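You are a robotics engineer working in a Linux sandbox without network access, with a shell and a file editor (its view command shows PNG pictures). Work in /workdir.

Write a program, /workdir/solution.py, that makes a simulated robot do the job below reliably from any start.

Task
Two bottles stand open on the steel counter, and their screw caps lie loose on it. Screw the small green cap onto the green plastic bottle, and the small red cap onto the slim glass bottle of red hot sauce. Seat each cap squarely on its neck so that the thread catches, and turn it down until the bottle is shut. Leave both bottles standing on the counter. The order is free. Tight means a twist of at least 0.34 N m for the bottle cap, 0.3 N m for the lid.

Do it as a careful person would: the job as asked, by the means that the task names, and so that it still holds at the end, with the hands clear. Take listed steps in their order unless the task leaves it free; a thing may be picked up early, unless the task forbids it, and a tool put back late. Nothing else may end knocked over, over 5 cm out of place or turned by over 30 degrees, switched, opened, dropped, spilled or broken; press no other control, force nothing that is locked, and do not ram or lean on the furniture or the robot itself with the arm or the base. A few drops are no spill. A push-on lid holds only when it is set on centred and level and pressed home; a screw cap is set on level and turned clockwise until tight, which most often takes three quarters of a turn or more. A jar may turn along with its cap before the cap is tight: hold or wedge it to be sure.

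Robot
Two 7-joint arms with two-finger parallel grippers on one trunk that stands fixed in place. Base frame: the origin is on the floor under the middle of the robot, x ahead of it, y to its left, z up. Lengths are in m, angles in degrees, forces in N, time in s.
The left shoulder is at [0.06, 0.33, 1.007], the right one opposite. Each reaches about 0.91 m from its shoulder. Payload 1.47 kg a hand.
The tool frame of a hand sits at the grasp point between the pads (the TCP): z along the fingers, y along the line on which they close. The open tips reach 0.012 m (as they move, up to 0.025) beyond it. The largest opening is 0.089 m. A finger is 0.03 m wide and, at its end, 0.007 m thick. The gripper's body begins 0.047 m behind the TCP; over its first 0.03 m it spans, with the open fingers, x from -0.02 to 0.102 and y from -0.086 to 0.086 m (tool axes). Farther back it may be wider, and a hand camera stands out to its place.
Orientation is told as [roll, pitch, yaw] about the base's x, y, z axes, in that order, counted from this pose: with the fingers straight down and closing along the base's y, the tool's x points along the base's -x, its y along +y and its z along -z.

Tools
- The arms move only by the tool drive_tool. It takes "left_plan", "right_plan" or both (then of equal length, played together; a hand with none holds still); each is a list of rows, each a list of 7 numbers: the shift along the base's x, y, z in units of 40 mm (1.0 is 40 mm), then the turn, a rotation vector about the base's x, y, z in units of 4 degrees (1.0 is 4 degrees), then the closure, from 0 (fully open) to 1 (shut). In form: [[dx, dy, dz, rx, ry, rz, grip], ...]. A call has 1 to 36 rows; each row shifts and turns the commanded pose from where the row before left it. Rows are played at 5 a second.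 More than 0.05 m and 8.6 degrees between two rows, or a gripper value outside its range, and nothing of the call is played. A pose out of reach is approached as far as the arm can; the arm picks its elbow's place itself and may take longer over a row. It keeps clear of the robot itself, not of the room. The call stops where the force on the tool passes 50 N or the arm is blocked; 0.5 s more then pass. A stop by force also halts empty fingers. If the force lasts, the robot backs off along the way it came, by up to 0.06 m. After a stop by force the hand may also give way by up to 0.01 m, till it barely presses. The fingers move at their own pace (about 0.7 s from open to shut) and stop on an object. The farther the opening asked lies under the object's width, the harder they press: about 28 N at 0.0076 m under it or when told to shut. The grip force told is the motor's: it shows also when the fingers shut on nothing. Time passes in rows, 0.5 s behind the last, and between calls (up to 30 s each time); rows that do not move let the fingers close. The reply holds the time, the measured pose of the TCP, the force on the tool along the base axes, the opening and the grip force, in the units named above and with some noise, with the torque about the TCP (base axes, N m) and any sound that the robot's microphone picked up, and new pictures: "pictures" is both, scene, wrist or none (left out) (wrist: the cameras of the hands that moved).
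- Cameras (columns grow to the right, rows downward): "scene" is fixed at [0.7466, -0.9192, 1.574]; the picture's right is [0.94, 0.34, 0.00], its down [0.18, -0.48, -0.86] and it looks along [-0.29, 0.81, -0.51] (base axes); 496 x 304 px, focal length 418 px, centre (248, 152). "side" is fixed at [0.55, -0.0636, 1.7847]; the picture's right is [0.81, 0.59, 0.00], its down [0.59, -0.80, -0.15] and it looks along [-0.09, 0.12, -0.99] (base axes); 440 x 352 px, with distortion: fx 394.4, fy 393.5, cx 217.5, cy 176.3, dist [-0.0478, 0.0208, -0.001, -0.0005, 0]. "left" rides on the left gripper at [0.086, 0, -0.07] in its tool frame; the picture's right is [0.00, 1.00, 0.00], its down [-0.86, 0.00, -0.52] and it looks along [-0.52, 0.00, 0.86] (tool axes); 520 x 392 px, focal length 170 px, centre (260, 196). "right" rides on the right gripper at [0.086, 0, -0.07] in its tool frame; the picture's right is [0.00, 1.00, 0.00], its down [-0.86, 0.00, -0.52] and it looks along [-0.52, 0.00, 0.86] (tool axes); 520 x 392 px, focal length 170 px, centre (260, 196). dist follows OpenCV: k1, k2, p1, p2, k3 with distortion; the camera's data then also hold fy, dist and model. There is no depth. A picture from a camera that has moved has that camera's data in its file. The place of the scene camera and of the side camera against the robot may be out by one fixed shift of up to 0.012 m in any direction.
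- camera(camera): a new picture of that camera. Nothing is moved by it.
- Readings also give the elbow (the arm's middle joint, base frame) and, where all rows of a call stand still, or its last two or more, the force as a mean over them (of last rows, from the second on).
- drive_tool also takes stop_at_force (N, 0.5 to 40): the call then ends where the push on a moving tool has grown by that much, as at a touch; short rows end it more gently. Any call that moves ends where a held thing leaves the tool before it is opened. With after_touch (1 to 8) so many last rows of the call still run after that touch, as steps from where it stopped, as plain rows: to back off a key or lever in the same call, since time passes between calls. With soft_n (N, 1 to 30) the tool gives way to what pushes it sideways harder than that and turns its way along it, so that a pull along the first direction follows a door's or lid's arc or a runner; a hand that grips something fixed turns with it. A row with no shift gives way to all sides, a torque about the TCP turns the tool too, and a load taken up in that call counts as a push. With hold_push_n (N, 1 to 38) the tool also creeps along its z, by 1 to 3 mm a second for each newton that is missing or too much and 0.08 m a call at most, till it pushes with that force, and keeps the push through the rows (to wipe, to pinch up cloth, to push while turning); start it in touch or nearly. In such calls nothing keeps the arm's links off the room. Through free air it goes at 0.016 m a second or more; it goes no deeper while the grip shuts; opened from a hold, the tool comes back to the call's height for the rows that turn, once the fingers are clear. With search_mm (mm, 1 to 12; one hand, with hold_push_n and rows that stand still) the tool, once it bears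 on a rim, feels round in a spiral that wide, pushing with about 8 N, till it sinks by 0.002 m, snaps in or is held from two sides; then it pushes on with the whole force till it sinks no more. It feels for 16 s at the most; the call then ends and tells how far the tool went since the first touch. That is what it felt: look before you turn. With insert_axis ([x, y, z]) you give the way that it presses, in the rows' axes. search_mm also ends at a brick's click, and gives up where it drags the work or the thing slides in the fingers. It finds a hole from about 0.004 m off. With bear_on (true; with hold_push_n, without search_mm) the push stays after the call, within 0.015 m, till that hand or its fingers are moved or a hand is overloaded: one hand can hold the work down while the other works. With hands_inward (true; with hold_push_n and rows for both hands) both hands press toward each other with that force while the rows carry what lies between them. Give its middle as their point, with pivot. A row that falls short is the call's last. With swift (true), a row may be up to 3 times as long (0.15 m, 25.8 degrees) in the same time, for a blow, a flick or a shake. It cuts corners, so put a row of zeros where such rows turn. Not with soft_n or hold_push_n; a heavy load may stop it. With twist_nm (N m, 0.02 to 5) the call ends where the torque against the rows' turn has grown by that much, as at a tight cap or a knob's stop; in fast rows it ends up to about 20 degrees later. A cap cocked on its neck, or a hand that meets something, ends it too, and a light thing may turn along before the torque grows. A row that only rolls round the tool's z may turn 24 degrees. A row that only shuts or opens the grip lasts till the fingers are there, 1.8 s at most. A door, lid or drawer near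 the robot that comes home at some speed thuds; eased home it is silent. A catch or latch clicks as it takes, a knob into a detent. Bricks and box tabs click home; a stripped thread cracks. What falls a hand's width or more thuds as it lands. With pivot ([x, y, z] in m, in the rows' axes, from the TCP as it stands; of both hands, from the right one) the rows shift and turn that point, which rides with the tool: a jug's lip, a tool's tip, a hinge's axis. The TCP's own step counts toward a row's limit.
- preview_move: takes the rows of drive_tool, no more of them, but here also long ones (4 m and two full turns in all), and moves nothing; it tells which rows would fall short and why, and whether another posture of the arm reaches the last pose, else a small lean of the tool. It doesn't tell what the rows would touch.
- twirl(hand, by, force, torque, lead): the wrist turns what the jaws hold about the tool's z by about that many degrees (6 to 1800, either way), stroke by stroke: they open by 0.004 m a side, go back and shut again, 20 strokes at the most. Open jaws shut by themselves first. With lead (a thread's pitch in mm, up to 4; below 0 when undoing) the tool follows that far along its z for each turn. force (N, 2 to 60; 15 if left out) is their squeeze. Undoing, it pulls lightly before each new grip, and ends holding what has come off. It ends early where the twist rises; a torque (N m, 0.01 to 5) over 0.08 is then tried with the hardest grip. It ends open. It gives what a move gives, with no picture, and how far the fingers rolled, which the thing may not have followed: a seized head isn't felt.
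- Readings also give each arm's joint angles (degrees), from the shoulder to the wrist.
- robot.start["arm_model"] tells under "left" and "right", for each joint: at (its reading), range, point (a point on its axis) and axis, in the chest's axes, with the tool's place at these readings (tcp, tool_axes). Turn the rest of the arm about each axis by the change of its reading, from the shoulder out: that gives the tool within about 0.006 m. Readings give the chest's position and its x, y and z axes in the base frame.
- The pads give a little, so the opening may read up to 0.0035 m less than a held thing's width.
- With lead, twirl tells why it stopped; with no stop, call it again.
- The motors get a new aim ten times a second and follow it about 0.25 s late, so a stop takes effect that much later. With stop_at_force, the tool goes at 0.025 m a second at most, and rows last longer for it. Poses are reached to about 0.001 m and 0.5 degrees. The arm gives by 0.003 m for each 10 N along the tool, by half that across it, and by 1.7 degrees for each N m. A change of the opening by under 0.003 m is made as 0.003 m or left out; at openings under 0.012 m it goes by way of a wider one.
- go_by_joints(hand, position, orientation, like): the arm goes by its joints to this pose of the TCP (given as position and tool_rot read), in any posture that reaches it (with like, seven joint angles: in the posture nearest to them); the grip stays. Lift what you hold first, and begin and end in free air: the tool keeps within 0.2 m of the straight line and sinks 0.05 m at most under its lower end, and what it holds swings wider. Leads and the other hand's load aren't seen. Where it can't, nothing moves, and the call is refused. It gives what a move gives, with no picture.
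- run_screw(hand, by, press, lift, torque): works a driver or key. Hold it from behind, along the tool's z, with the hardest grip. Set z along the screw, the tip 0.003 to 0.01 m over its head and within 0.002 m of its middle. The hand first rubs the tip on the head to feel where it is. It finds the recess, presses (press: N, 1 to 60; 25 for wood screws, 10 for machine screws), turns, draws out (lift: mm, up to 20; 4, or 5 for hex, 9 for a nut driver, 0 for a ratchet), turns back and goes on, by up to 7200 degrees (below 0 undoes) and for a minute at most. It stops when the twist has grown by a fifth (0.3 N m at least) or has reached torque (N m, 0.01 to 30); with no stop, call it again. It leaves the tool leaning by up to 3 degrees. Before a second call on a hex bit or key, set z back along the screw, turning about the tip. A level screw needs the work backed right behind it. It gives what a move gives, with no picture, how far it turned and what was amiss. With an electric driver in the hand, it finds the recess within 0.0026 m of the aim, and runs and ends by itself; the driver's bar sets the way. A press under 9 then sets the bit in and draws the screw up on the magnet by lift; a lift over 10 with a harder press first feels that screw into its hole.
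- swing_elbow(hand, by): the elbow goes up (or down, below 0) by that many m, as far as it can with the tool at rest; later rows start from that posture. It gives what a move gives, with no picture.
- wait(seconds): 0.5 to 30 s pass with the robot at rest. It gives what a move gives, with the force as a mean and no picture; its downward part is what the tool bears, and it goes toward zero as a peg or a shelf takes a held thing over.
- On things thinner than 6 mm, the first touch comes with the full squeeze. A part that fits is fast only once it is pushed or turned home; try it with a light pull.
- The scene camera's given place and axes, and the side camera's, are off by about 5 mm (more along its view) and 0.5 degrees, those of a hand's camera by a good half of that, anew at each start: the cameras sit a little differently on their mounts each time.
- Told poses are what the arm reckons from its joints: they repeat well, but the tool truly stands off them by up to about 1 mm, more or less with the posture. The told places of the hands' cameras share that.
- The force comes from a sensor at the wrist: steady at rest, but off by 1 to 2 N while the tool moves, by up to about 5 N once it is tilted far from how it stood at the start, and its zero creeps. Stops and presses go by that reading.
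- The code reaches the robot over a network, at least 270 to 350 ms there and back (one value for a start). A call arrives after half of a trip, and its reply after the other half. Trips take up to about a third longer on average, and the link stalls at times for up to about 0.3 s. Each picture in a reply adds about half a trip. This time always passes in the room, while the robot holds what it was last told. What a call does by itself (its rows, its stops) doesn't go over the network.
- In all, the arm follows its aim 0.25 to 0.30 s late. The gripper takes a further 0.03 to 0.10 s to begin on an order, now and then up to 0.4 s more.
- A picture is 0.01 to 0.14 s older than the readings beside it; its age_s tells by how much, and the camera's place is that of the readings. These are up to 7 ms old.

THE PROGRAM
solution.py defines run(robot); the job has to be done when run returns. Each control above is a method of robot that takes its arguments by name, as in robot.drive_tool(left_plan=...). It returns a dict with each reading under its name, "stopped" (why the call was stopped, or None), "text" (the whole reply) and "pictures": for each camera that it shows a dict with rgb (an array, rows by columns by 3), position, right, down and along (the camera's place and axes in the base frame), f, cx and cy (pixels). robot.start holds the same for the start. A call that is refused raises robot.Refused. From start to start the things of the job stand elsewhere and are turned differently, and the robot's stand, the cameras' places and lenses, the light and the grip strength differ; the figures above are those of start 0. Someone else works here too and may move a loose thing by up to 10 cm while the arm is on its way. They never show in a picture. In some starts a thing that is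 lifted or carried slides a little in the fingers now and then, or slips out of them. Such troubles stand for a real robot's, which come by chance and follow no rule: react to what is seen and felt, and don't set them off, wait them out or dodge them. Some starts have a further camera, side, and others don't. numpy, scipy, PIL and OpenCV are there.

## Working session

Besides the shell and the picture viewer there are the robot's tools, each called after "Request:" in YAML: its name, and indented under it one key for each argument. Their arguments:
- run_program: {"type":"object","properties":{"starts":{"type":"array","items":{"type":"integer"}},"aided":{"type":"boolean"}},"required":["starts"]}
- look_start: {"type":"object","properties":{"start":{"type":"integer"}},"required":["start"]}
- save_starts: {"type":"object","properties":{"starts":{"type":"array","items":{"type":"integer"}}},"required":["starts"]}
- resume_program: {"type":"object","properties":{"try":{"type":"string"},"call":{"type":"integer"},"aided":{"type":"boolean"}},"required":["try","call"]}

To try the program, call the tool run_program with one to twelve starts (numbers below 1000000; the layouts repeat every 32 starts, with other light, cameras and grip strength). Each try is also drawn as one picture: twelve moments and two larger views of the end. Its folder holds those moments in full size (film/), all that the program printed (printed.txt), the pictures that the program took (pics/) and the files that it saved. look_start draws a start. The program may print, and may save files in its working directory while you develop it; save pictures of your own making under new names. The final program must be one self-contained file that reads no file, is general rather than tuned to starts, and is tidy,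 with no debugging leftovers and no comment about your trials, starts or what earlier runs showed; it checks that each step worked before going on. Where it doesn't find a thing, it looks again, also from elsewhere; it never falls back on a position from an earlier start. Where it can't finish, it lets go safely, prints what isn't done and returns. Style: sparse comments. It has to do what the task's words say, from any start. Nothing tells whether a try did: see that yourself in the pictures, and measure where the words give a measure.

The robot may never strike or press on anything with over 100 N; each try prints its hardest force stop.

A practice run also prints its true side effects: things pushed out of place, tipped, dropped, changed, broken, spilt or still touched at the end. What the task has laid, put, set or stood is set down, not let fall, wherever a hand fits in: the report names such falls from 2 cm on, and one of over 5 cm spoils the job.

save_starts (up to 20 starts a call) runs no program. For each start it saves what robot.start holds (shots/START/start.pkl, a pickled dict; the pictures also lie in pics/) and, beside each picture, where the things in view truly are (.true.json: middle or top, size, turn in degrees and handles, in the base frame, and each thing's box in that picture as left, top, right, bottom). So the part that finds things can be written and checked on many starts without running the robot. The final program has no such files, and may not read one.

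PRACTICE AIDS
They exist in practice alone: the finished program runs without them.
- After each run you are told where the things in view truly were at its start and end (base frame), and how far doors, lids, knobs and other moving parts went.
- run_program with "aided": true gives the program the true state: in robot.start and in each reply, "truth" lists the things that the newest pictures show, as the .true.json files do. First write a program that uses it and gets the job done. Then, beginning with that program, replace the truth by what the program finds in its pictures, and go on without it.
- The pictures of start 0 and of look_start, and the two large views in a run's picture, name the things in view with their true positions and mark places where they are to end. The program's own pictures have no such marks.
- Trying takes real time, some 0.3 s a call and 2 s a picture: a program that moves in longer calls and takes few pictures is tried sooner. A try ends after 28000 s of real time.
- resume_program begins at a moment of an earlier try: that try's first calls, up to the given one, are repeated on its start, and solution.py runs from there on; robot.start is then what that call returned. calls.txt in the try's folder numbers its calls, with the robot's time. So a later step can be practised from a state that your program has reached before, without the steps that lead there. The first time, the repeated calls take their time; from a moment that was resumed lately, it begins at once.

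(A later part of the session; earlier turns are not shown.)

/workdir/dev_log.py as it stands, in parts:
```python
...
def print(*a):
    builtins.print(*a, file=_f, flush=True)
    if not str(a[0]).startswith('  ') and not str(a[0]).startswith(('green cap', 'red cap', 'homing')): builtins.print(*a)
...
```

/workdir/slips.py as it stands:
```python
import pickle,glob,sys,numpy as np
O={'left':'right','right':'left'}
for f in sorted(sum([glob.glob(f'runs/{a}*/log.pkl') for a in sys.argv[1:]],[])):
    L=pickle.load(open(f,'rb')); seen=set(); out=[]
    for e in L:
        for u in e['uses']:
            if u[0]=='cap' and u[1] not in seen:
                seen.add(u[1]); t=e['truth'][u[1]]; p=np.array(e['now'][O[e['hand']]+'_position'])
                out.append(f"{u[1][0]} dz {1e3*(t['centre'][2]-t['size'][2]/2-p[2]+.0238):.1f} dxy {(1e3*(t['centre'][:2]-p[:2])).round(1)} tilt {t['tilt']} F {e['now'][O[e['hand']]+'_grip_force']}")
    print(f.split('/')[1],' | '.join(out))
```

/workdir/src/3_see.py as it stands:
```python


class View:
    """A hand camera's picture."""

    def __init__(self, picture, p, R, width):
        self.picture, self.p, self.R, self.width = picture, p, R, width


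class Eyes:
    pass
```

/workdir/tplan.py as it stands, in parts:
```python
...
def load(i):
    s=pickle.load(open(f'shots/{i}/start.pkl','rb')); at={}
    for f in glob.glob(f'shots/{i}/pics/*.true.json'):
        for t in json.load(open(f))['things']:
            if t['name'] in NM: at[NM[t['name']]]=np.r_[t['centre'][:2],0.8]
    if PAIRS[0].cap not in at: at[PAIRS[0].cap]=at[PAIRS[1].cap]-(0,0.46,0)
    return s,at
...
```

Request:
run_program:
  starts: [13,14,15,16,17,18,19,20,21,22,23,24]
  aided: true

```text
start 13: the program ran to its end; ended at 245 s after 131 calls; force stops 0; side effects: none; picture: runs/017_start13/film.png
truly, at the start (base frame, m): lime juice bottle middle [0.479, -0.261, 0.871], turned -36.0 degrees; hot sauce bottle middle [0.611, 0.235, 0.891], turned -145.0 degrees; lid middle [0.53, 0.28, 0.809], turned 180.0 degrees; bottle cap middle [0.53, -0.18, 0.808], turned 180.0 degrees
truly, at the end (base frame, m): lime juice bottle middle [0.478, -0.26, 0.871], turned -33.0 degrees; hot sauce bottle middle [0.612, 0.234, 0.891], turned -149.0 degrees; bottle cap middle [0.478, -0.26, 0.938], turned -125.0 degrees
truly, parts that move: right counter drawer slides from 0 (shut) to 380 (open) mm: 0 at the start, 0 to 0 on the way, 0 at the end; left counter drawer slides from 0 (shut) to 380 (open) mm: 0 at the start, 0 to 0 on the way, 0 at the end; left press dial turns from 0 (shut) to 240 (open) degrees: 0 at the start, 0 to 0 on the way, 0 at the end
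end t 244.7 calls 131 pics 40

start 14: the program ran to its end; ended at 275 s after 151 calls; force stops 0; side effects: hot sauce was pushed out of place; picture: runs/017_start14/film.png
truly, at the start (base frame, m): lime juice bottle middle [0.545, 0.148, 0.871], turned 80.0 degrees; hot sauce bottle middle [0.469, 0.343, 0.891], turned -33.0 degrees; bottle cap middle [0.53, -0.18, 0.808], turned 180.0 degrees; lid middle [0.53, 0.28, 0.809], turned 180.0 degrees
truly, at the end (base frame, m): lime juice bottle middle [0.499, 0.118, 0.871], turned 79.0 degrees; hot sauce bottle middle [0.469, 0.44, 0.891], turned -35.0 degrees
truly, parts that move: right counter drawer slides from 0 (shut) to 380 (open) mm: 0 at the start, 0 to 0 on the way, 0 at the end; left counter drawer slides from 0 (shut) to 380 (open) mm: 0 at the start, 0 to 0 on the way, 0 at the end; dial turns from 0 (shut) to 355 (open) degrees: 0 at the start, 0 to 0 on the way, 0 at the end
Starting over: the right hand fell short: stopped in row 7 (right hand): the held thing left the tool; the commanded pose is now the measured one
Starting over: the left hand fell short: stopped in row 5 (left hand): the held thing left the tool; the commanded pose is now the measured one
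NOT SHUT? lid [0.531, 0.273, 0.809] 0
end t 274.8 calls 151 pics 46

start 15: the program ran to its end; ended at 300 s after 150 calls; force stops 0; side effects: none; picture: runs/017_start15/film.png
truly, at the start (base frame, m): lime juice bottle middle [0.474, -0.078, 0.871], turned -156.0 degrees; hot sauce bottle middle [0.594, -0.087, 0.891], turned -51.0 degrees; lid middle [0.48, 0.18, 0.809], turned 180.0 degrees; bottle cap middle [0.48, -0.28, 0.808], turned 180.0 degrees
truly, at the end (base frame, m): lime juice bottle middle [0.473, -0.079, 0.871], turned -156.0 degrees; hot sauce bottle middle [0.594, -0.087, 0.891], turned -55.0 degrees
truly, parts that move: right counter drawer slides from 0 (shut) to 380 (open) mm: 0 at the start, 0 to 0 on the way, 0 at the end; left press dial turns from 0 (shut) to 240 (open) degrees: 0 at the start, 0 to 0 on the way, 0 at the end; left counter drawer slides from 0 (shut) to 380 (open) mm: 0 at the start, 0 to 0 on the way, 0 at the end
end t 299.9 calls 150 pics 44

start 16: the program ran to its end; ended at 183 s after 102 calls; force stops 0; side effects: none; picture: runs/017_start16/film.png
truly, at the start (base frame, m): lime juice bottle middle [0.609, -0.309, 0.871], turned 72.0 degrees; hot sauce bottle middle [0.624, 0.002, 0.891], turned -108.0 degrees; lid middle [0.53, 0.18, 0.809], turned 180.0 degrees
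truly, at the end (base frame, m): lime juice bottle middle [0.609, -0.309, 0.871], turned 72.0 degrees; hot sauce bottle middle [0.553, -0.119, 0.891], turned -110.0 degrees
truly, parts that move: right counter drawer slides from 0 (shut) to 380 (open) mm: 0 at the start, 0 to 0 on the way, 0 at the end; left counter drawer slides from 0 (shut) to 380 (open) mm: 0 at the start, 0 to 0 on the way, 0 at the end
Starting over: the left hand fell short: None
Starting over: the red cap is no longer where it was
NOT SHUT? bottle cap [0.53, -0.28, 0.808] 0
NOT SHUT? lid [0.553, -0.119, 0.981] 0
end t 182.4 calls 102 pics 31

start 17: the program ran to its end; ended at 217 s after 113 calls; force stops 0; side effects: none; picture: runs/017_start17/film.png
truly, at the start (base frame, m): lime juice bottle middle [0.493, -0.029, 0.871], turned 11.0 degrees; hot sauce bottle middle [0.462, 0.246, 0.891], turned -150.0 degrees; bottle cap middle [0.53, -0.18, 0.808], turned 180.0 degrees; lid middle [0.53, 0.28, 0.809], turned 180.0 degrees
truly, at the end (base frame, m): lime juice bottle middle [0.493, -0.029, 0.871], turned 15.0 degrees; hot sauce bottle middle [0.463, 0.247, 0.891], turned -145.0 degrees; lid middle [0.463, 0.247, 0.978], turned -85.0 degrees
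truly, parts that move: right counter drawer slides from 0 (shut) to 380 (open) mm: 0 at the start, 0 to 0 on the way, 0 at the end; left counter drawer slides from 0 (shut) to 380 (open) mm: 0 at the start, 0 to 0 on the way, 0 at the end
end t 217.3 calls 113 pics 36

start 18: the program crashed; ended at 115 s after 54 calls; force stops 0; side effects: none; picture: runs/017_start18/film.png
truly, at the start (base frame, m): lime juice bottle middle [0.561, -0.123, 0.871], turned 169.0 degrees; hot sauce bottle middle [0.551, 0.244, 0.891], turned 120.0 degrees; lid middle [0.53, 0.18, 0.809], turned 180.0 degrees
truly, at the end (base frame, m): lime juice bottle middle [0.56, -0.122, 0.871], turned 175.0 degrees; hot sauce bottle middle [0.551, 0.244, 0.891], turned 120.0 degrees
truly, parts that move: right counter drawer slides from 0 (shut) to 380 (open) mm: 0 at the start, 0 to 0 on the way, 0 at the end
NOT SHUT? lid [0.53, 0.18, 0.809] 0
end t 114.9 calls 54 pics 19
Traceback (most recent call last):
  File "solution.py", line 798, in run
    try: _run(robot)
         ~~~~^^^^^^^
  File "solution.py", line 741, in run
    Job(robot).run()
    ~~~~~~~~~~~~~~^^
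  File "solution.py", line 729, in run
    print(hold.pair.cap.name, hold.hand, hold.yaw, hold.place - self.plan.at[hold.pair.bottle], bool(hold.pick))
          ^^^^^^^^^
AttributeError: 'NoneType' object has no attribute 'pair'

start 19: the program ran to its end; ended at 295 s after 149 calls; force stops 0; side effects: none; picture: runs/017_start19/film.png
truly, at the start (base frame, m): lime juice bottle middle [0.461, 0.09, 0.871], turned -164.0 degrees; hot sauce bottle middle [0.449, 0.192, 0.891], turned 61.0 degrees; bottle cap middle [0.48, -0.18, 0.808], turned 180.0 degrees; lid middle [0.48, 0.28, 0.809], turned 180.0 degrees
truly, at the end (base frame, m): lime juice bottle middle [0.462, 0.089, 0.871], turned -162.0 degrees; hot sauce bottle middle [0.45, 0.193, 0.891], turned 60.0 degrees; steel platter middle [0.518, -0.775, 0.825], turned 180.0 degrees
truly, parts that move: right counter drawer slides from 0 (shut) to 380 (open) mm: 0 at the start, 0 to 0 on the way, 0 at the end; left counter drawer slides from 0 (shut) to 380 (open) mm: 0 at the start, 0 to 0 on the way, 0 at the end
end t 294.6 calls 149 pics 44

start 20: the program ran to its end; ended at 280 s after 139 calls; force stops 0; side effects: none; picture: runs/017_start20/film.png
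truly, at the start (base frame, m): lime juice bottle middle [0.462, -0.046, 0.871], turned 88.0 degrees; hot sauce bottle middle [0.556, -0.031, 0.891], turned -76.0 degrees; bottle cap middle [0.53, -0.23, 0.808], turned 180.0 degrees; lid middle [0.53, 0.23, 0.809], turned 180.0 degrees
truly, at the end (base frame, m): lime juice bottle middle [0.46, -0.046, 0.871], turned 92.0 degrees; hot sauce bottle middle [0.556, -0.032, 0.891], turned -80.0 degrees
truly, parts that move: right counter drawer slides from 0 (shut) to 380 (open) mm: 0 at the start, 0 to 0 on the way, 0 at the end; left counter drawer slides from 0 (shut) to 380 (open) mm: 0 at the start, 0 to 0 on the way, 0 at the end
end t 279.9 calls 139 pics 43

start 21: the program ran to its end; ended at 257 s after 135 calls; force stops 0; side effects: none; picture: runs/017_start21/film.png
truly, at the start (base frame, m): lime juice bottle middle [0.635, -0.165, 0.871], turned -8.0 degrees; hot sauce bottle middle [0.654, -0.017, 0.891], turned -72.0 degrees; lid middle [0.53, 0.18, 0.809], turned 180.0 degrees; bottle cap middle [0.53, -0.28, 0.808], turned 180.0 degrees
truly, at the end (base frame, m): lime juice bottle middle [0.636, -0.165, 0.871], turned -15.0 degrees; hot sauce bottle middle [0.654, -0.016, 0.891], turned -84.0 degrees
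truly, parts that move: right counter drawer slides from 0 (shut) to 380 (open) mm: 0 at the start, 0 to 0 on the way, 0 at the end; left counter drawer slides from 0 (shut) to 380 (open) mm: 0 at the start, 0 to 0 on the way, 0 at the end
end t 256.9 calls 135 pics 42

start 22: the program ran to its end; ended at 230 s after 121 calls; force stops 0; side effects: none; picture: runs/017_start22/film.png
truly, at the start (base frame, m): lime juice bottle middle [0.589, 0.031, 0.871], turned -64.0 degrees; hot sauce bottle middle [0.431, 0.179, 0.891], turned -91.0 degrees; bottle cap middle [0.48, -0.18, 0.808], turned -180.0 degrees; lid middle [0.48, 0.28, 0.809], turned -180.0 degrees
truly, at the end (base frame, m): lime juice bottle middle [0.567, 0.03, 0.871], turned -57.0 degrees; hot sauce bottle middle [0.431, 0.179, 0.891], turned -95.0 degrees; steel platter middle [0.518, -0.775, 0.825], turned -180.0 degrees
truly, parts that move: tomato ketchup bottle flip lid turns from 0 (shut) to 150 (open) degrees: -0 at the start, -0 to -0 on the way, -0 at the end; right counter drawer slides from 0 (shut) to 380 (open) mm: 0 at the start, 0 to 0 on the way, 0 at the end; left counter drawer slides from 0 (shut) to 380 (open) mm: 0 at the start, 0 to 0 on the way, 0 at the end
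end t 229.6 calls 121 pics 41

start 23: the program ran to its end; ended at 254 s after 129 calls; force stops 0; side effects: none; picture: runs/017_start23/film.png
truly, at the start (base frame, m): lime juice bottle middle [0.506, 0.009, 0.871], turned -85.0 degrees; hot sauce bottle middle [0.556, 0.252, 0.891], turned -141.0 degrees; lid middle [0.48, 0.23, 0.809], turned 180.0 degrees; bottle cap middle [0.48, -0.23, 0.808], turned 180.0 degrees
truly, at the end (base frame, m): lime juice bottle middle [0.507, -0.016, 0.871], turned -84.0 degrees; hot sauce bottle middle [0.557, 0.254, 0.891], turned -144.0 degrees
truly, parts that move: right counter drawer slides from 0 (shut) to 380 (open) mm: 0 at the start, 0 to 0 on the way, 0 at the end
end t 253.8 calls 129 pics 39

start 24: the program crashed; ended at 237 s after 129 calls; force stops 0; side effects: lime bottle was pushed out of place; hot sauce was pushed out of place; picture: runs/017_start24/film.png
truly, at the start (base frame, m): lime juice bottle middle [0.525, 0.093, 0.871], turned 0.0 degrees; hot sauce bottle middle [0.584, 0.307, 0.891], turned 74.0 degrees; bottle cap middle [0.53, -0.18, 0.808], turned 180.0 degrees; lid middle [0.53, 0.28, 0.809], turned 180.0 degrees
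truly, at the end (base frame, m): lime juice bottle middle [0.525, 0.018, 0.871], turned 2.0 degrees; hot sauce bottle middle [0.54, 0.162, 0.891], turned 81.0 degrees
truly, parts that move: right counter drawer slides from 0 (shut) to 380 (open) mm: 0 at the start, 0 to 0 on the way, 0 at the end; left counter drawer slides from 0 (shut) to 380 (open) mm: 0 at the start, 0 to 0 on the way, 0 at the end
(truth: lid [0.53, 0.28, 0.809] -> [0.735, 0.433, 0.823] at t=202.4)
(truth: lid [0.735, 0.433, 0.823] -> [0.736, 0.406, 0.809] at t=203.9)
Starting over: the left hand fell short: stopped in row 13 (left hand): the held thing left the tool; the commanded pose is now the measured one
NOT SHUT? lid [0.736, 0.406, 0.809] 180
end t 236.9 calls 129 pics 40
Traceback (most recent call last):
  File "solution.py", line 798, in run
    try: _run(robot)
         ~~~~^^^^^^^
  File "solution.py", line 741, in run
    Job(robot).run()
    ~~~~~~~~~~~~~~^^
  File "solution.py", line 729, in run
    print(hold.pair.cap.name, hold.hand, hold.yaw, hold.place - self.plan.at[hold.pair.bottle], bool(hold.pick))
          ^^^^^^^^^
AttributeError: 'NoneType' object has no attribute 'pair'
```

```bash
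cd /workdir && python slips.py 017 | cut -c1-150; for k in 14 16 24; do echo "== $k"; grep -v "touch\|risen\|closed\|twirl the" runs/017_start$k/dev.txt | cut -c1-170; done; python - <<'E'
import pickle,numpy as np
for k in (14,):
  L=pickle.load(open(f'runs/017_start{k}/log.pkl','rb')); last={}
  for e in L:
    for n in ('green cap','red cap'):
        t=e['truth'].get(n)
        if t and t['centre']!=last.get(n): print(k,e['call'],n,t['centre'],t['tilt']); last[n]=t['centre']
E
grep -h "touch\|closed" runs/017*/dev.txt | awk '{printf "%s %.1f%s", substr($1,1,1), $2*1000, (NR%16?" ":"\n")}'
```

```text
017_start13 r dz -0.4 dxy [-0.8 -0.4] tilt 0 F 28.0 | g dz -0.7 dxy [-0.4  1.1] tilt 0 F 28.2
017_start14 g dz -1.4 dxy [ 0.2 -0.2] tilt 1 F 27.7
017_start15 g dz -2.1 dxy [-0.2 -0.2] tilt 0 F 27.7 | r dz -1.0 dxy [-0.4 -0.9] tilt 0 F 28.0
017_start16 r dz -0.6 dxy [-0.2 -0.4] tilt 0 F 27.6
017_start17 g dz -0.8 dxy [-0.1  0.4] tilt 0 F 27.0 | r dz -1.8 dxy [-0.5  0.3] tilt 0 F 28.0
017_start18 g dz -1.2 dxy [-0.4  0.8] tilt 0 F 25.9
017_start19 g dz -1.4 dxy [-0.4 -0.3] tilt 0 F 26.9 | r dz -1.1 dxy [-0.3  0.2] tilt 0 F 27.0
017_start20 g dz -0.7 dxy [-0.7  0. ] tilt 1 F 28.0 | r dz -2.0 dxy [-0.6 -0.7] tilt 0 F 27.8
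017_start21 r dz -2.2 dxy [-0.3  0.2] tilt 0 F 28.0 | g dz -1.3 dxy [-1.1  0.6] tilt 0 F 27.0
017_start22 r dz -0.0 dxy [-0.2  0.3] tilt 0 F 28.0 | g dz -2.1 dxy [-0.2 -0.4] tilt 0 F 27.5
017_start23 g dz -1.5 dxy [0.1 0.5] tilt 0 F 28.0 | r dz -1.5 dxy [-0.1  0. ] tilt 0 F 28.2
017_start24 g dz -1.9 dxy [-0.3  0. ] tilt 0 F 27.5
== 14
green cap left 40.0 [-0.05  -0.025  0.   ] True
   [stop] call 40 t 66.0 drive_tool stopped in row 7 (right hand): the held thing left the tool; the commanded pose is now the measured one
Starting over: the right hand fell short: stopped in row 7 (right hand): the held thing left the tool; the commanded pose is now the measured one
green cap left 45.0 [0. 0. 0.] True
   depth 0.011099999999999999
   seated [ 0.      0.     -0.0101]
   shut [ 0.      0.     -0.0131]
red cap right 40.0 [0.  0.1 0. ] True
   [stop] call 143 t 255.3 drive_tool stopped in row 5 (left hand): the held thing left the tool; the commanded pose is now the measured one
Starting over: the left hand fell short: stopped in row 5 (left hand): the held thing left the tool; the commanded pose is now the measured one
NOT SHUT? lid [0.531, 0.273, 0.809] 0
end t 274.8 calls 151 pics 46
== 16
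red cap right -10.0 [-0.05  0.    0.  ] True
   depth 0.0010499999999999954
   searched 0.012349999999999972 [-0.0006 -0.0031 -0.0202]
   seated [-0.001   0.     -0.0112]
Starting over: the left hand fell short: None
red cap left 15.0 [-0.025 -0.125  0.   ] True
Starting over: the red cap is no longer where it was
NOT SHUT? bottle cap [0.53, -0.28, 0.808] 0
NOT SHUT? lid [0.553, -0.119, 0.981] 0
end t 182.4 calls 102 pics 31
== 24
green cap left 35.0 [0. 0. 0.] True
   depth 0.009600000000000053
   seated [ 0.      0.001  -0.0101]
   shut [-0.002  -0.001  -0.0131]
green cap right -5.0 [ 0.    -0.075  0.   ] False
red cap right 20.0 [-0.05 -0.15  0.  ] True
(truth: lid [0.53, 0.28, 0.809] -> [0.735, 0.433, 0.823] at t=202.4)
   [stop] call 111 t 202.4 drive_tool stopped in row 13 (left hand): the held thing left the tool; the commanded pose is now the measured one
(truth: lid [0.735, 0.433, 0.823] -> [0.736, 0.406, 0.809] at t=203.9)
Starting over: the left hand fell short: stopped in row 13 (left hand): the held thing left the tool; the commanded pose is now the measured one
NOT SHUT? lid [0.736, 0.406, 0.809] 180
end t 236.9 calls 129 pics 40
14 0 green cap [0.53, -0.18, 0.808] 0
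14 0 red cap [0.53, 0.28, 0.809] 0
14 50 green cap [0.531, -0.179, 0.808] 0
14 85 green cap [0.5, 0.118, 0.986] 1
14 87 green cap [0.5, 0.119, 0.97] 1
14 89 green cap [0.499, 0.118, 0.959] 1
14 91 green cap [0.499, 0.12, 0.959] 0
14 93 green cap [0.499, 0.118, 0.959] 1
14 95 green cap [0.499, 0.12, 0.959] 1
14 99 green cap [0.499, 0.119, 0.941] 0
14 103 green cap [0.499, 0.119, 0.938] 0
14 113 green cap [0.499, 0.118, 0.938] 0
t -0.4 c 1.3 t 0.3 c 1.7 t 0.3 c 1.8 t 0.4 c 1.8 t 0.2 c 2.0 t 0.9 c 2.8 t 0.4 c 2.2 t 0.4 c 1.8
t 0.8 c 2.5 t 0.5 c 2.3 t 0.2 c 2.0 t 0.4 c 2.0 t 0.1 c 2.1 t 0.3 c 1.8 t 0.2 c 1.9 t 0.5 c 2.3
t 0.5 c 2.0 t -0.7 c 0.9 t 0.2 c 2.1 t 0.5 c 2.2 t 0.2 c 1.7 t 1.1 c 2.7 t 0.3 c 1.9 
```

```bash
cd /workdir && ls && cat build.sh && cat src/1_base.py
```

```text
build.sh
crop.py
dev_log.py
e1.py
e2.py
exp_lib.py
geo.py
kin.py
mont.py
ov.py
pics
prof.py
runs
shots
slips.py
solution.py
src
start0
summ.py
t1.py
tplan.py
v
x1.py
#!/bin/sh
# build.sh [truth|log] [extra.py]
cd /workdir
cat src/1_base.py src/2_plan.py src/3_see.py src/4_job.py > solution.py
[ "$1" = truth ] && { printf '\nUSE_TRUTH = True\n'; cat dev_log.py; } >> solution.py
[ "$1" = log ] && { printf '\nUSE_TRUTH = False\n'; cat dev_log.py; } >> solution.py
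[ -n "$2" ] && cat "$2" >> solution.py
python -c "import ast;ast.parse(open('solution.py').read())" && wc -l solution.py
"""Screws the green cap onto the lime bottle and the red cap onto the hot sauce bottle.

One hand holds a bottle from the side and watches its neck, while the other
takes the cap from above, seats it and turns it tight.
"""
import warnings
from contextlib import contextmanager
from copy import copy
from dataclasses import dataclass, replace
from functools import lru_cache
from itertools import product

import cv2
import numpy as np
from numpy.linalg import norm
from scipy.ndimage import map_coordinates
from scipy.optimize import minimize
from scipy.spatial.transform import Rotation

UP = np.array([0.0, 0.0, 1.0])
DOWN = np.diag([-1.0, 1.0, -1.0])
OTHER = {"left": "right", "right": "left"}
SIDE = {"left": 1, "right": -1}
COUNTER = 0.80
OPEN = 0.089
PICK_OPENING = 0.046
TWIRL_OPENING = 0.040
BACK = 0.09  # a side grip begins this far behind the bottle
RISE = 0.19  # and this much higher
DEEP = 0.004  # a held bottle's axis lies this far beyond the TCP
ABOVE = 0.23  # a pick begins this far over the cap
HOVER = 0.019  # height of a carried cap over the rim
AWAY = 0.07  # the hand leaves the neck by this much before it swings
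LIFTS = (0.004, 0.028)  # a bottle is carried just off the counter, or over a cap
ASTRAY = 0.035  # a bottle that was moved farther is put back
CLEAR = 0.008


class Trouble(Exception):
    """A step did not work; the job starts over from a fresh look."""


@dataclass(frozen=True)
class Thing:
    """A round thing, given by (height, radius) pairs from its foot up."""
    name: str
    colour: str
    profile: tuple

    @property
    def height(self):
        return self.profile[-1][0]

    @property
    def radius(self):
        return max(r for _, r in self.profile)

    def balls(self, foot):
        """Spheres (centre, radius) that cover the thing."""
        if self.height < 2 * self.radius:
            return np.array([np.r_[foot + 0.003 * UP, 0.019]])
        z = np.linspace(0.8 * self.radius, self.height - 0.01, 13)
        r = np.maximum(np.interp(z, *zip(*self.profile)) + 0.001, 0.017)
        return np.c_[foot + z[:, None] * UP, r]


@dataclass(frozen=True)
class Pair:
    bottle: Thing
    cap: Thing
    hold_height: float
    hold_dip: float
    hold_width: float
    seated: float  # how far the cap's edge lies under the rim before it is turned
    shut: float  # the same when it is tight
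    tight: float

    def grip_point(self, foot, R):
        return foot + self.hold_height * UP - DEEP * R[..., 2] * (1, 1, 0)

    def hover_point(self, foot):
        return foot + (self.bottle.height + HOVER + tip_reach(2 * self.cap.radius)) * UP


PAIRS = (
    Pair(Thing("green bottle", "green", ((0, 0.026), (0.01, 0.029), (0.03, 0.0315), (0.06, 0.0325), (0.08, 0.032),
                                         (0.093, 0.0305), (0.105, 0.027), (0.118, 0.0215), (0.128, 0.011),
                                         (0.143, 0.0107))),
         Thing("green cap", "green", ((0, 0.0146), (0.0162, 0.0146))),
         hold_height=0.071, hold_dip=4, hold_width=0.064, seated=0.010, shut=0.013, tight=0.34),
    Pair(Thing("hot sauce bottle", "red", ((0, 0.023), (0.088, 0.023), (0.135, 0.0105), (0.183, 0.0115))),
         Thing("red cap", "red", ((0, 0.014), (0.0183, 0.014))),
         hold_height=0.089, hold_dip=3, hold_width=0.0455, seated=0.0115, shut=0.0143, tight=0.30),
)


def rot_of(angles):
    return Rotation.from_euler("xyz", angles, degrees=True).as_matrix() @ DOWN


def angles_of(R):
    with warnings.catch_warnings():
        warnings.simplefilter("ignore")
        return Rotation.from_matrix(R @ DOWN.T).as_euler("xyz", degrees=True)


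def top_rot(yaw):
    return rot_of([0, 0, yaw])


def side_rot(yaw, dip):
    """Fingers level along yaw, with the camera on top."""
    return rot_of([0, 90 - dip, yaw + 180])


def tip_reach(width):
    """How far the finger tips stand out beyond the TCP."""
    return np.sqrt(0.055 ** 2 - (width / 2 - 0.009) ** 2) - 0.030


def pick_point(foot):
    """The TCP at which the fingers stand on the counter round a cap."""
    return foot + tip_reach(PICK_OPENING) * UP


def at_height(p, z):
    return p * (1, 1, 0) + z * UP


def apart(a, b):
    """The gap between two sets of spheres."""
    return (norm(a[:, None, :3] - b[:, :3], axis=-1) - a[:, 3:] - b[:, 3]).min(initial=1.0)


class Arm:
    """Kinematics of one arm, for many postures at once."""

    def __init__(self, start, hand):
        model = start["arm_model"][hand]
        chest, origin = np.array(start["chest axes"], float).T, np.array(start["chest position"], float)
        axes = np.array(model["axis"]) @ chest.T
        self.side = SIDE[hand]
        self.zero = np.radians(model["at"])
        self.low, self.high = np.radians(model["range"]).T
        self.points = np.array(model["point"]) @ chest.T + origin
        self.axes = axes / norm(axes, axis=1)[:, None]
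        self.cross = np.array([np.cross(np.eye(3), a) for a in self.axes])
        self.tcp = chest @ model["tcp"] + origin
        self.R = Rotation.from_matrix(chest @ np.array(model["tool_axes"]).T).as_matrix()

    def forward(self, q):
        """TCP, tool axes, joint points and joint axes."""
        d = (q - self.zero)[..., None, None]
        turns = np.eye(3) + np.sin(d) * self.cross + (1 - np.cos(d)) * (self.cross @ self.cross)
        R, t, points, axes = np.eye(3) + 0 * turns[..., 0, :, :], 0.0, [], []
        for i in range(7):
            points.append(R @ self.points[i] + t)
            axes.append(R @ self.axes[i])
            R = R @ turns[..., i, :, :]
            t = points[i] - R @ self.points[i]
        return R @ self.tcp + t, R @ self.R, np.stack(points, -2), np.stack(axes, -2)

    def inverse(self, p, R, q, rounds=12):
        """Postures near q with the same elbow swing; NaN where the pose is out of reach."""
        q = np.array(q, float)
        lost = np.isnan(q).any(-1)
        q[lost] = self.zero
        for _ in range(rounds):
            at, rot, points, axes = self.forward(q)
            miss = np.concatenate([p - at, 0.3 * Rotation.from_matrix(R @ rot.swapaxes(-1, -2)).as_rotvec()], -1)
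            off = norm(miss, axis=-1)
            if off.max() < 2e-4:
                break
            J = np.concatenate([np.cross(axes, at[..., None, :] - points), 0.3 * axes], -1)
            J[..., 2, :] = 0
            step = (J @ np.linalg.solve(J.swapaxes(-1, -2) @ J + 2e-4 * np.eye(6), miss[..., None]))[..., 0]
            q += step / np.maximum(1, np.abs(step).max(-1, keepdims=True) / 0.4)
        q[lost | (off > 1e-3)] = np.nan
        return q

    def posture(self, p, R, swing=0.0):
        """Elbow-up postures for the given poses."""
        level = R[..., 2, 2] > -0.5
        wrist = p - 0.25 * R[..., 2] - self.points[0]
        bearing = -self.side * np.degrees(np.arctan2(wrist[..., 1], wrist[..., 0]))
        seed = np.stack(np.broadcast_arrays(bearing - 0.85 * swing, 20, swing, 110, 180 * level, 65, 180 * level), -1)
        q = self.inverse(p, R, np.radians(seed), rounds=30)
        return (q + np.pi) % (2 * np.pi) - np.pi

    def slack(self, q):
        """Degrees to the nearest joint limit, stretched elbow or straight wrist."""
        room = np.minimum(q - self.low, self.high - q).min(-1)
        room = np.minimum(room, np.minimum(q[..., 3] - np.radians(46), q[..., 5] - np.radians(10)))
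        return np.nan_to_num(np.degrees(room), nan=-99.0)


@lru_cache(maxsize=None)
def hand_shape(width):
    """Boxes that cover the gripper in the tool frame, and points along their edges."""
    y, tip = width / 2, tip_reach(width)
    boxes = [((-0.027, -0.047, -0.075), (0.027, 0.047, -0.047)), ((-0.038, -0.052, -0.15), (0.038, 0.052, -0.075)),
             ((-0.06, -0.022, -0.125), (-0.035, 0.022, -0.078)), ((0.07, -0.016, -0.08), (0.103, 0.016, -0.06)),
             ((0.075, -0.016, -0.1), (0.113, 0.016, -0.072)), ((0.035, -0.006, -0.125), (0.085, 0.006, -0.09))]
    finger = [(y, y + 0.011, tip - 0.035, tip), (y, y + 0.024, tip - 0.05, tip - 0.035),
              (y, y + 0.034, tip - 0.066, tip - 0.05), (0.0, 0.066 + 0.45 * y, -0.1, tip - 0.066)]
    for inner, outer, back, front in finger:
        boxes += [((-0.016, inner, back), (0.016, outer, front)), ((-0.016, -outer, back), (0.016, -inner, front))]
    points = [p for low, high in boxes
              for p in product(*(np.linspace(a, b, int((b - a) / 0.025) + 2) for a, b in zip(low, high)))]
    return np.array(boxes), np.array(points)


class Body:
    """The room that an arm and its hand take up in one posture."""

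    def __init__(self, arm, q, width):
        self.q = q
        self.p, self.R, at, axes = arm.forward(q)
        self.boxes, points = hand_shape(round(width, 3))
        self.points = np.c_[points @ self.R.T + self.p, np.zeros(len(points))]
        forearm = at[5] + axes[4] * ((at[3] - at[5]) @ axes[4])
        housing = at[5] + 0.06 * arm.side * axes[5]
        heel = at[6] - 0.11 * self.R[:, 2]
        links = [(at[1], at[3], 0.09, 9), (at[3], forearm, 0.08, 3), (forearm, at[5], 0.06, 10),
                 ((forearm + at[5]) / 2, housing, 0.055, 6), (housing, at[5], 0.055, 3), (at[5], heel, 0.05, 3),
                 (heel, at[6], 0.046, 4)]
        self.balls = np.vstack([np.linspace((*a, r), (*b, r), count) for a, b, r, count in links])

    def hand_gap(self, balls):
        local = (balls[:, :3] - self.p) @ self.R
        beyond = np.maximum(self.boxes[:, None, 0] - local, local - self.boxes[:, None, 1])
        return (norm(np.maximum(beyond, 0), axis=-1) - balls[:, 3]).min(initial=1.0)

    def gap(self, balls, other=None):
        """Distance to the spheres and to the other arm, whose elbow may drift a little."""
        gap = min(self.hand_gap(balls), apart(self.balls, balls))
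        if other:
            gap = min(gap, min(self.gap(other.balls), other.hand_gap(self.balls)) - 0.015)
            if norm(self.p - other.p) < 0.35:
                gap = min(gap, self.hand_gap(other.points))
        return gap

    def lowest(self):
        return min(self.points[:, 2].min(), (self.balls[:, 2] - self.balls[:, 3]).min())
```

```bash
cd /workdir && cat src/2_plan.py src/3_see.py
```

```text
@dataclass
class Pick:
    """How a hand stands round a cap, and how it carries the cap to the neck."""
    hand: str
    yaw: float
    bodies: list  # from the counter up into free air
    height: float = 0.0
    spin: float = 0.0


@dataclass
class Hold:
    """A side grip on a bottle, the place it takes the bottle to, and the other hand's part."""
    pair: Pair
    hand: str
    yaw: float
    R: np.ndarray
    cost: float
    way: np.ndarray  # postures from the grip back and up into free air
    place: np.ndarray = None
    lift: float = 0.0
    body: Body = None
    pick: Pick = None


class Planner:
    """Chooses grips and ways that keep clear of the things and of the other arm."""

    def __init__(self, start):
        self.arms = {hand: Arm(start, hand) for hand in OTHER}
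        self.parked = {hand: Body(arm, arm.posture(np.array([0.30, 0.60 * arm.side, 1.15]), top_rot(-60 * arm.side)), OPEN)
                       for hand, arm in self.arms.items()}
        self.at = {}
        self.free = np.array([[np.inf, np.inf], [-np.inf, -np.inf]])

    def widen(self):
        """The counter counts as bare in the stretch that the things span."""
        for foot in self.at.values():
            self.free[0] = np.minimum(self.free[0], foot[:2] - (0.005, 0.12))
            self.free[1] = np.maximum(self.free[1], foot[:2] + (0.005, 0.12))

    def obstacles(self, *but):
        return np.vstack([np.empty((0, 4))] + [t.balls(foot) for t, foot in self.at.items() if t not in but])

    def clearance(self, hand, postures, width, balls, other=None):
        arm = self.arms[hand]
        if arm.slack(np.array(postures)).min() < 3:
            return -1.0
        return min(Body(arm, q, width).gap(balls, other or self.parked[OTHER[hand]]) for q in postures)

    def swing_is_clear(self, hand, q, balls, other=None):
        """Whether the arm can go by its joints between its park and this posture."""
        park = self.parked[hand].q
        way = [Body(self.arms[hand], q, OPEN) for q in np.linspace(park, q, int(np.abs(q - park).max() / 0.2) + 5)]
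        return all(b.lowest() > COUNTER + 0.1 and b.gap(balls, other or self.parked[OTHER[hand]]) > 0.015 for b in way)

    def places(self, bottle):
        """The bottle's own place, then the vacant ones."""
        foot, steps = self.at[bottle], np.arange(-0.3, 0.31, 0.025)
        places = foot + np.array([(x, y, 0) for x in steps for y in steps])
        places = places[((places[:, :2] > self.free[0]) & (places[:, :2] < self.free[1])).all(1)]
        room = np.min([norm(places - p, axis=1) for t, p in self.at.items() if t != bottle], axis=0)
        return np.vstack([foot, places[(room > 0.11) & (norm(places - foot, axis=1) > 0.01)]])

    def way_out(self, hand, point, R, q):
        way = [q]
        for back, up in ((BACK / 2, 0), (BACK, 0), (BACK, RISE / 3), (BACK, 2 * RISE / 3), (BACK, RISE)):
            way.append(self.arms[hand].inverse(point - back * R[..., 2] + up * UP, R, way[-1]))
        return np.array(way)

    def side_grips(self, hand, pair):
        """The best posture for each direction from which the hand can take the bottle."""
        arm, balls = self.arms[hand], self.obstacles(pair.bottle)
        yaws, swings = np.meshgrid(np.arange(-85.0, 86, 5), np.arange(-45.0, 46, 15), indexing="ij")
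        R = np.array([side_rot(yaw, pair.hold_dip) for yaw in yaws.flat])
        point = pair.grip_point(self.at[pair.bottle], R)
        ways = self.way_out(hand, point, R, arm.posture(point, R, swings.ravel()))
        slack = arm.slack(ways).min(0).reshape(yaws.shape)
        costs = 0.04 * np.maximum(0, 22 - slack) + 0.003 * np.abs(swings) + 0.003 * np.abs(yaws)
        holds = []
        for i in np.ravel_multi_index((range(len(yaws)), costs.argmin(1)), yaws.shape):
            if slack.flat[i] < 6 or Body(arm, ways[0, i], OPEN).lowest() < COUNTER + CLEAR:
                continue
            gap = self.clearance(hand, ways[:, i], OPEN, balls)
            if gap > CLEAR and self.swing_is_clear(hand, ways[-1, i], self.obstacles()):
                holds.append(Hold(pair, hand, yaws.flat[i], R[i], costs.flat[i] + 40 * max(0, 0.03 - gap), ways[:, i]))
        return holds

    def carry(self, hold, place):
        """The hold with the bottle taken straight to place, if nothing is in the way there or out."""
        pair, arm, lift = hold.pair, self.arms[hold.hand], 0.0
        foot, balls, way = self.at[pair.bottle], self.obstacles(pair.bottle), hold.way[:1]
        if norm(place - foot) > 0.005:
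            feet = np.linspace(foot, place, int(norm(place - foot) / 0.025) + 2)
            for lift in LIFTS:
                gaps = [apart(pair.bottle.balls(f + lift * UP), balls) for f in feet]
                if min(gaps[1:]) > min(CLEAR, gaps[0]):
                    break
            else:
                return None
            way = arm.inverse(pair.grip_point(feet, hold.R), hold.R, np.tile(way, (len(feet), 1)))
            if self.clearance(hold.hand, way, 2 * pair.bottle.radius, balls) < CLEAR:
                return None
            out = self.way_out(hold.hand, pair.grip_point(place, hold.R), hold.R, way[-1])
            if self.clearance(hold.hand, out, OPEN, balls) < CLEAR:
                return None
            if not self.swing_is_clear(hold.hand, out[-1], np.vstack([balls, pair.bottle.balls(place)])):
                return None
        body = Body(arm, way[-1], 2 * pair.bottle.radius)
        return replace(hold, place=place, lift=lift, body=body, cost=hold.cost + 1.5 * (lift > LIFTS[0]))

    def picks(self, hand, foot, balls):
        """Ways to stand round a cap from above."""
        arm, yaws = self.arms[hand], np.arange(-180.0, 180, 15)
        R = np.array([top_rot(yaw) for yaw in yaws])
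        way = [arm.posture(pick_point(foot), R)]
        for up in np.linspace(0, ABOVE, 5)[1:]:
            way.append(arm.inverse(pick_point(foot) + up * UP, R, way[-1]))
        way = np.array(way)
        fit = (arm.slack(way).min(0) > 3) & (np.abs(way[0, :, 6]) < np.radians(155))
        picks = [Pick(hand, yaws[i], [Body(arm, q, PICK_OPENING) for q in way[:, i]]) for i in np.flatnonzero(fit)]
        return [pick for pick in picks if min(b.gap(balls) for b in pick.bodies) > CLEAR]

    def seat(self, hold):
        """The other hand's posture over the neck, facing the holder's camera, with room to twirl."""
        pair, hand = hold.pair, OTHER[hold.hand]
        arm, point = self.arms[hand], pair.hover_point(hold.place)
        for R in (top_rot(hold.yaw + 180), top_rot(hold.yaw)):
            q = arm.posture(point, R)
            if arm.slack(q) > 6 and abs(q[6]) < np.radians(130):
                low = arm.inverse(point - (HOVER + pair.seated) * UP, R, q)
                sweep = [np.r_[low[:6], roll] for roll in np.radians(range(-165, 180, 30))]
                balls, away = self.obstacles(pair.bottle, pair.cap), arm.inverse(point + AWAY * UP, R, q)
                if (self.clearance(hand, sweep + [away], TWIRL_OPENING, balls, hold.body) > 0.002
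                        and self.swing_is_clear(hand, away, np.vstack([balls, pair.bottle.balls(hold.place)]), hold.body)):
                    return q
        return None

    def fetch(self, hold, picks):
        """The pick, with the lowest carry, that best brings the cap over the held bottle."""
        pair, arm = hold.pair, self.arms[OTHER[hold.hand]]
        balls = np.vstack([self.obstacles(pair.bottle, pair.cap), pair.bottle.balls(hold.place)])
        gaps = [p.bodies[0].gap(balls, hold.body) for p in picks]
        seat = self.seat(hold) if max(gaps) > CLEAR else None
        if seat is None:
            return None
        costs = [40 * max(0, 0.03 - gap) + 0.15 * abs(p.bodies[0].q[6] - seat[6]) for p, gap in zip(picks, gaps)]
        for i in [i for i in np.argsort(costs) if gaps[i] > CLEAR][:6]:
            pick, end = picks[i], pair.hover_point(hold.place)
            start = pick.bodies[0]
            if min(b.gap(balls, hold.body) for b in pick.bodies) < CLEAR:
                continue
            if not self.swing_is_clear(pick.hand, pick.bodies[-1].q, balls, hold.body):
                continue
            spin = arm.side * (seat[6] - seat[0] - start.q[6] + start.q[0])
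            parts = np.linspace(0, 1, int(norm(end - start.p) / 0.03 + abs(spin) / 0.4) + 3)[:, None]
            R = Rotation.from_rotvec(parts * spin * UP).as_matrix() @ start.R
            for height in end[2] + np.array([0.016, 0.04, AWAY]):
                line = at_height(start.p + parts * (end - start.p), height - 0.012)  # the cap may hang low
                way = arm.inverse(line, R, start.q + parts * (seat - start.q))
                if self.clearance(pick.hand, way, 2 * pair.cap.radius, balls, hold.body) > CLEAR:
                    return replace(hold, pick=replace(pick, height=height, spin=np.degrees(spin)), cost=hold.cost + costs[i])
        return None

    def capping(self, pair, tries=500):
        """The cheapest way to hold the bottle and bring its cap."""
        foot, cap, options = self.at[pair.bottle], self.at[pair.cap], []
        places = self.places(pair.bottle)
        places = places[norm(places - cap, axis=1) > 0.11]
        for hand in OTHER:
            picks = self.picks(OTHER[hand], cap, self.obstacles(pair.bottle, pair.cap))
            if not picks or not len(places):
                continue
            elbows = self.arms[OTHER[hand]].posture(pair.hover_point(places), np.tile(DOWN, (len(places), 1, 1)))[:, 3]
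            for hold, place in product(self.side_grips(hand, pair), places[np.nan_to_num(elbows) > np.radians(53)]):
                far = norm(place - foot)
                options.append((hold.cost + 0.4 * (far > 0) + 5 * far, hold, place, picks))
        best = None
        for cost, hold, place, picks in sorted(options, key=lambda option: option[0])[:tries]:
            if best and best.cost < cost + 0.25:
                break
            hold = self.carry(replace(hold, cost=cost), place)
            hold = hold and self.fetch(hold, picks)
            if hold and (not best or hold.cost < best.cost):
                best = hold
        return best

    def clearing(self, pair, lift):
        """A move of either bottle after which this pair can be capped."""
        options = []
        for moved in (p for p in PAIRS if p.bottle in self.at):
            holds = sorted((h for hand in OTHER for h in self.side_grips(hand, moved)), key=lambda h: h.cost)
            others = [p for t, p in self.at.items() if t != moved.bottle]
            for place in self.places(moved.bottle)[1:] if holds else ():
                room = min(0.25, *(norm(place - p) for p in others))
                options.append((0.3 * norm(place - self.at[moved.bottle]) - room, holds, place))
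        tried = []
        for _, holds, place in sorted(options, key=lambda option: option[0]):
            if any(h is holds and norm(place - p) < 0.06 for h, p in tried):
                continue
            move = next(filter(None, (self.carry(hold, place) for hold in holds)), None)
            if move and move.lift <= lift:
                tried.append((holds, place))
                ahead = copy(self)
                ahead.at = {**self.at, move.pair.bottle: place}
                if ahead.capping(pair, tries=150):
                    return move
        return None

    def next_step(self, pairs):
        holds = [hold for hold in map(self.capping, pairs) if hold]
        if holds:
            return min(holds, key=lambda hold: hold.cost)
        return next(filter(None, (self.clearing(pair, lift) for lift in LIFTS for pair in pairs)), None)

    def homing(self, pair, place):
        """A move that puts the bottle back."""
        holds = sorted((h for hand in OTHER for h in self.side_grips(hand, pair)), key=lambda h: h.cost)
        return next(filter(None, (self.carry(hold, place) for hold in holds)), None)


class View:
    """A hand camera's picture."""

    def __init__(self, picture, p, R, width):
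        self.picture, self.p, self.R, self.width = picture, p, R, width


class Eyes:
    pass
```

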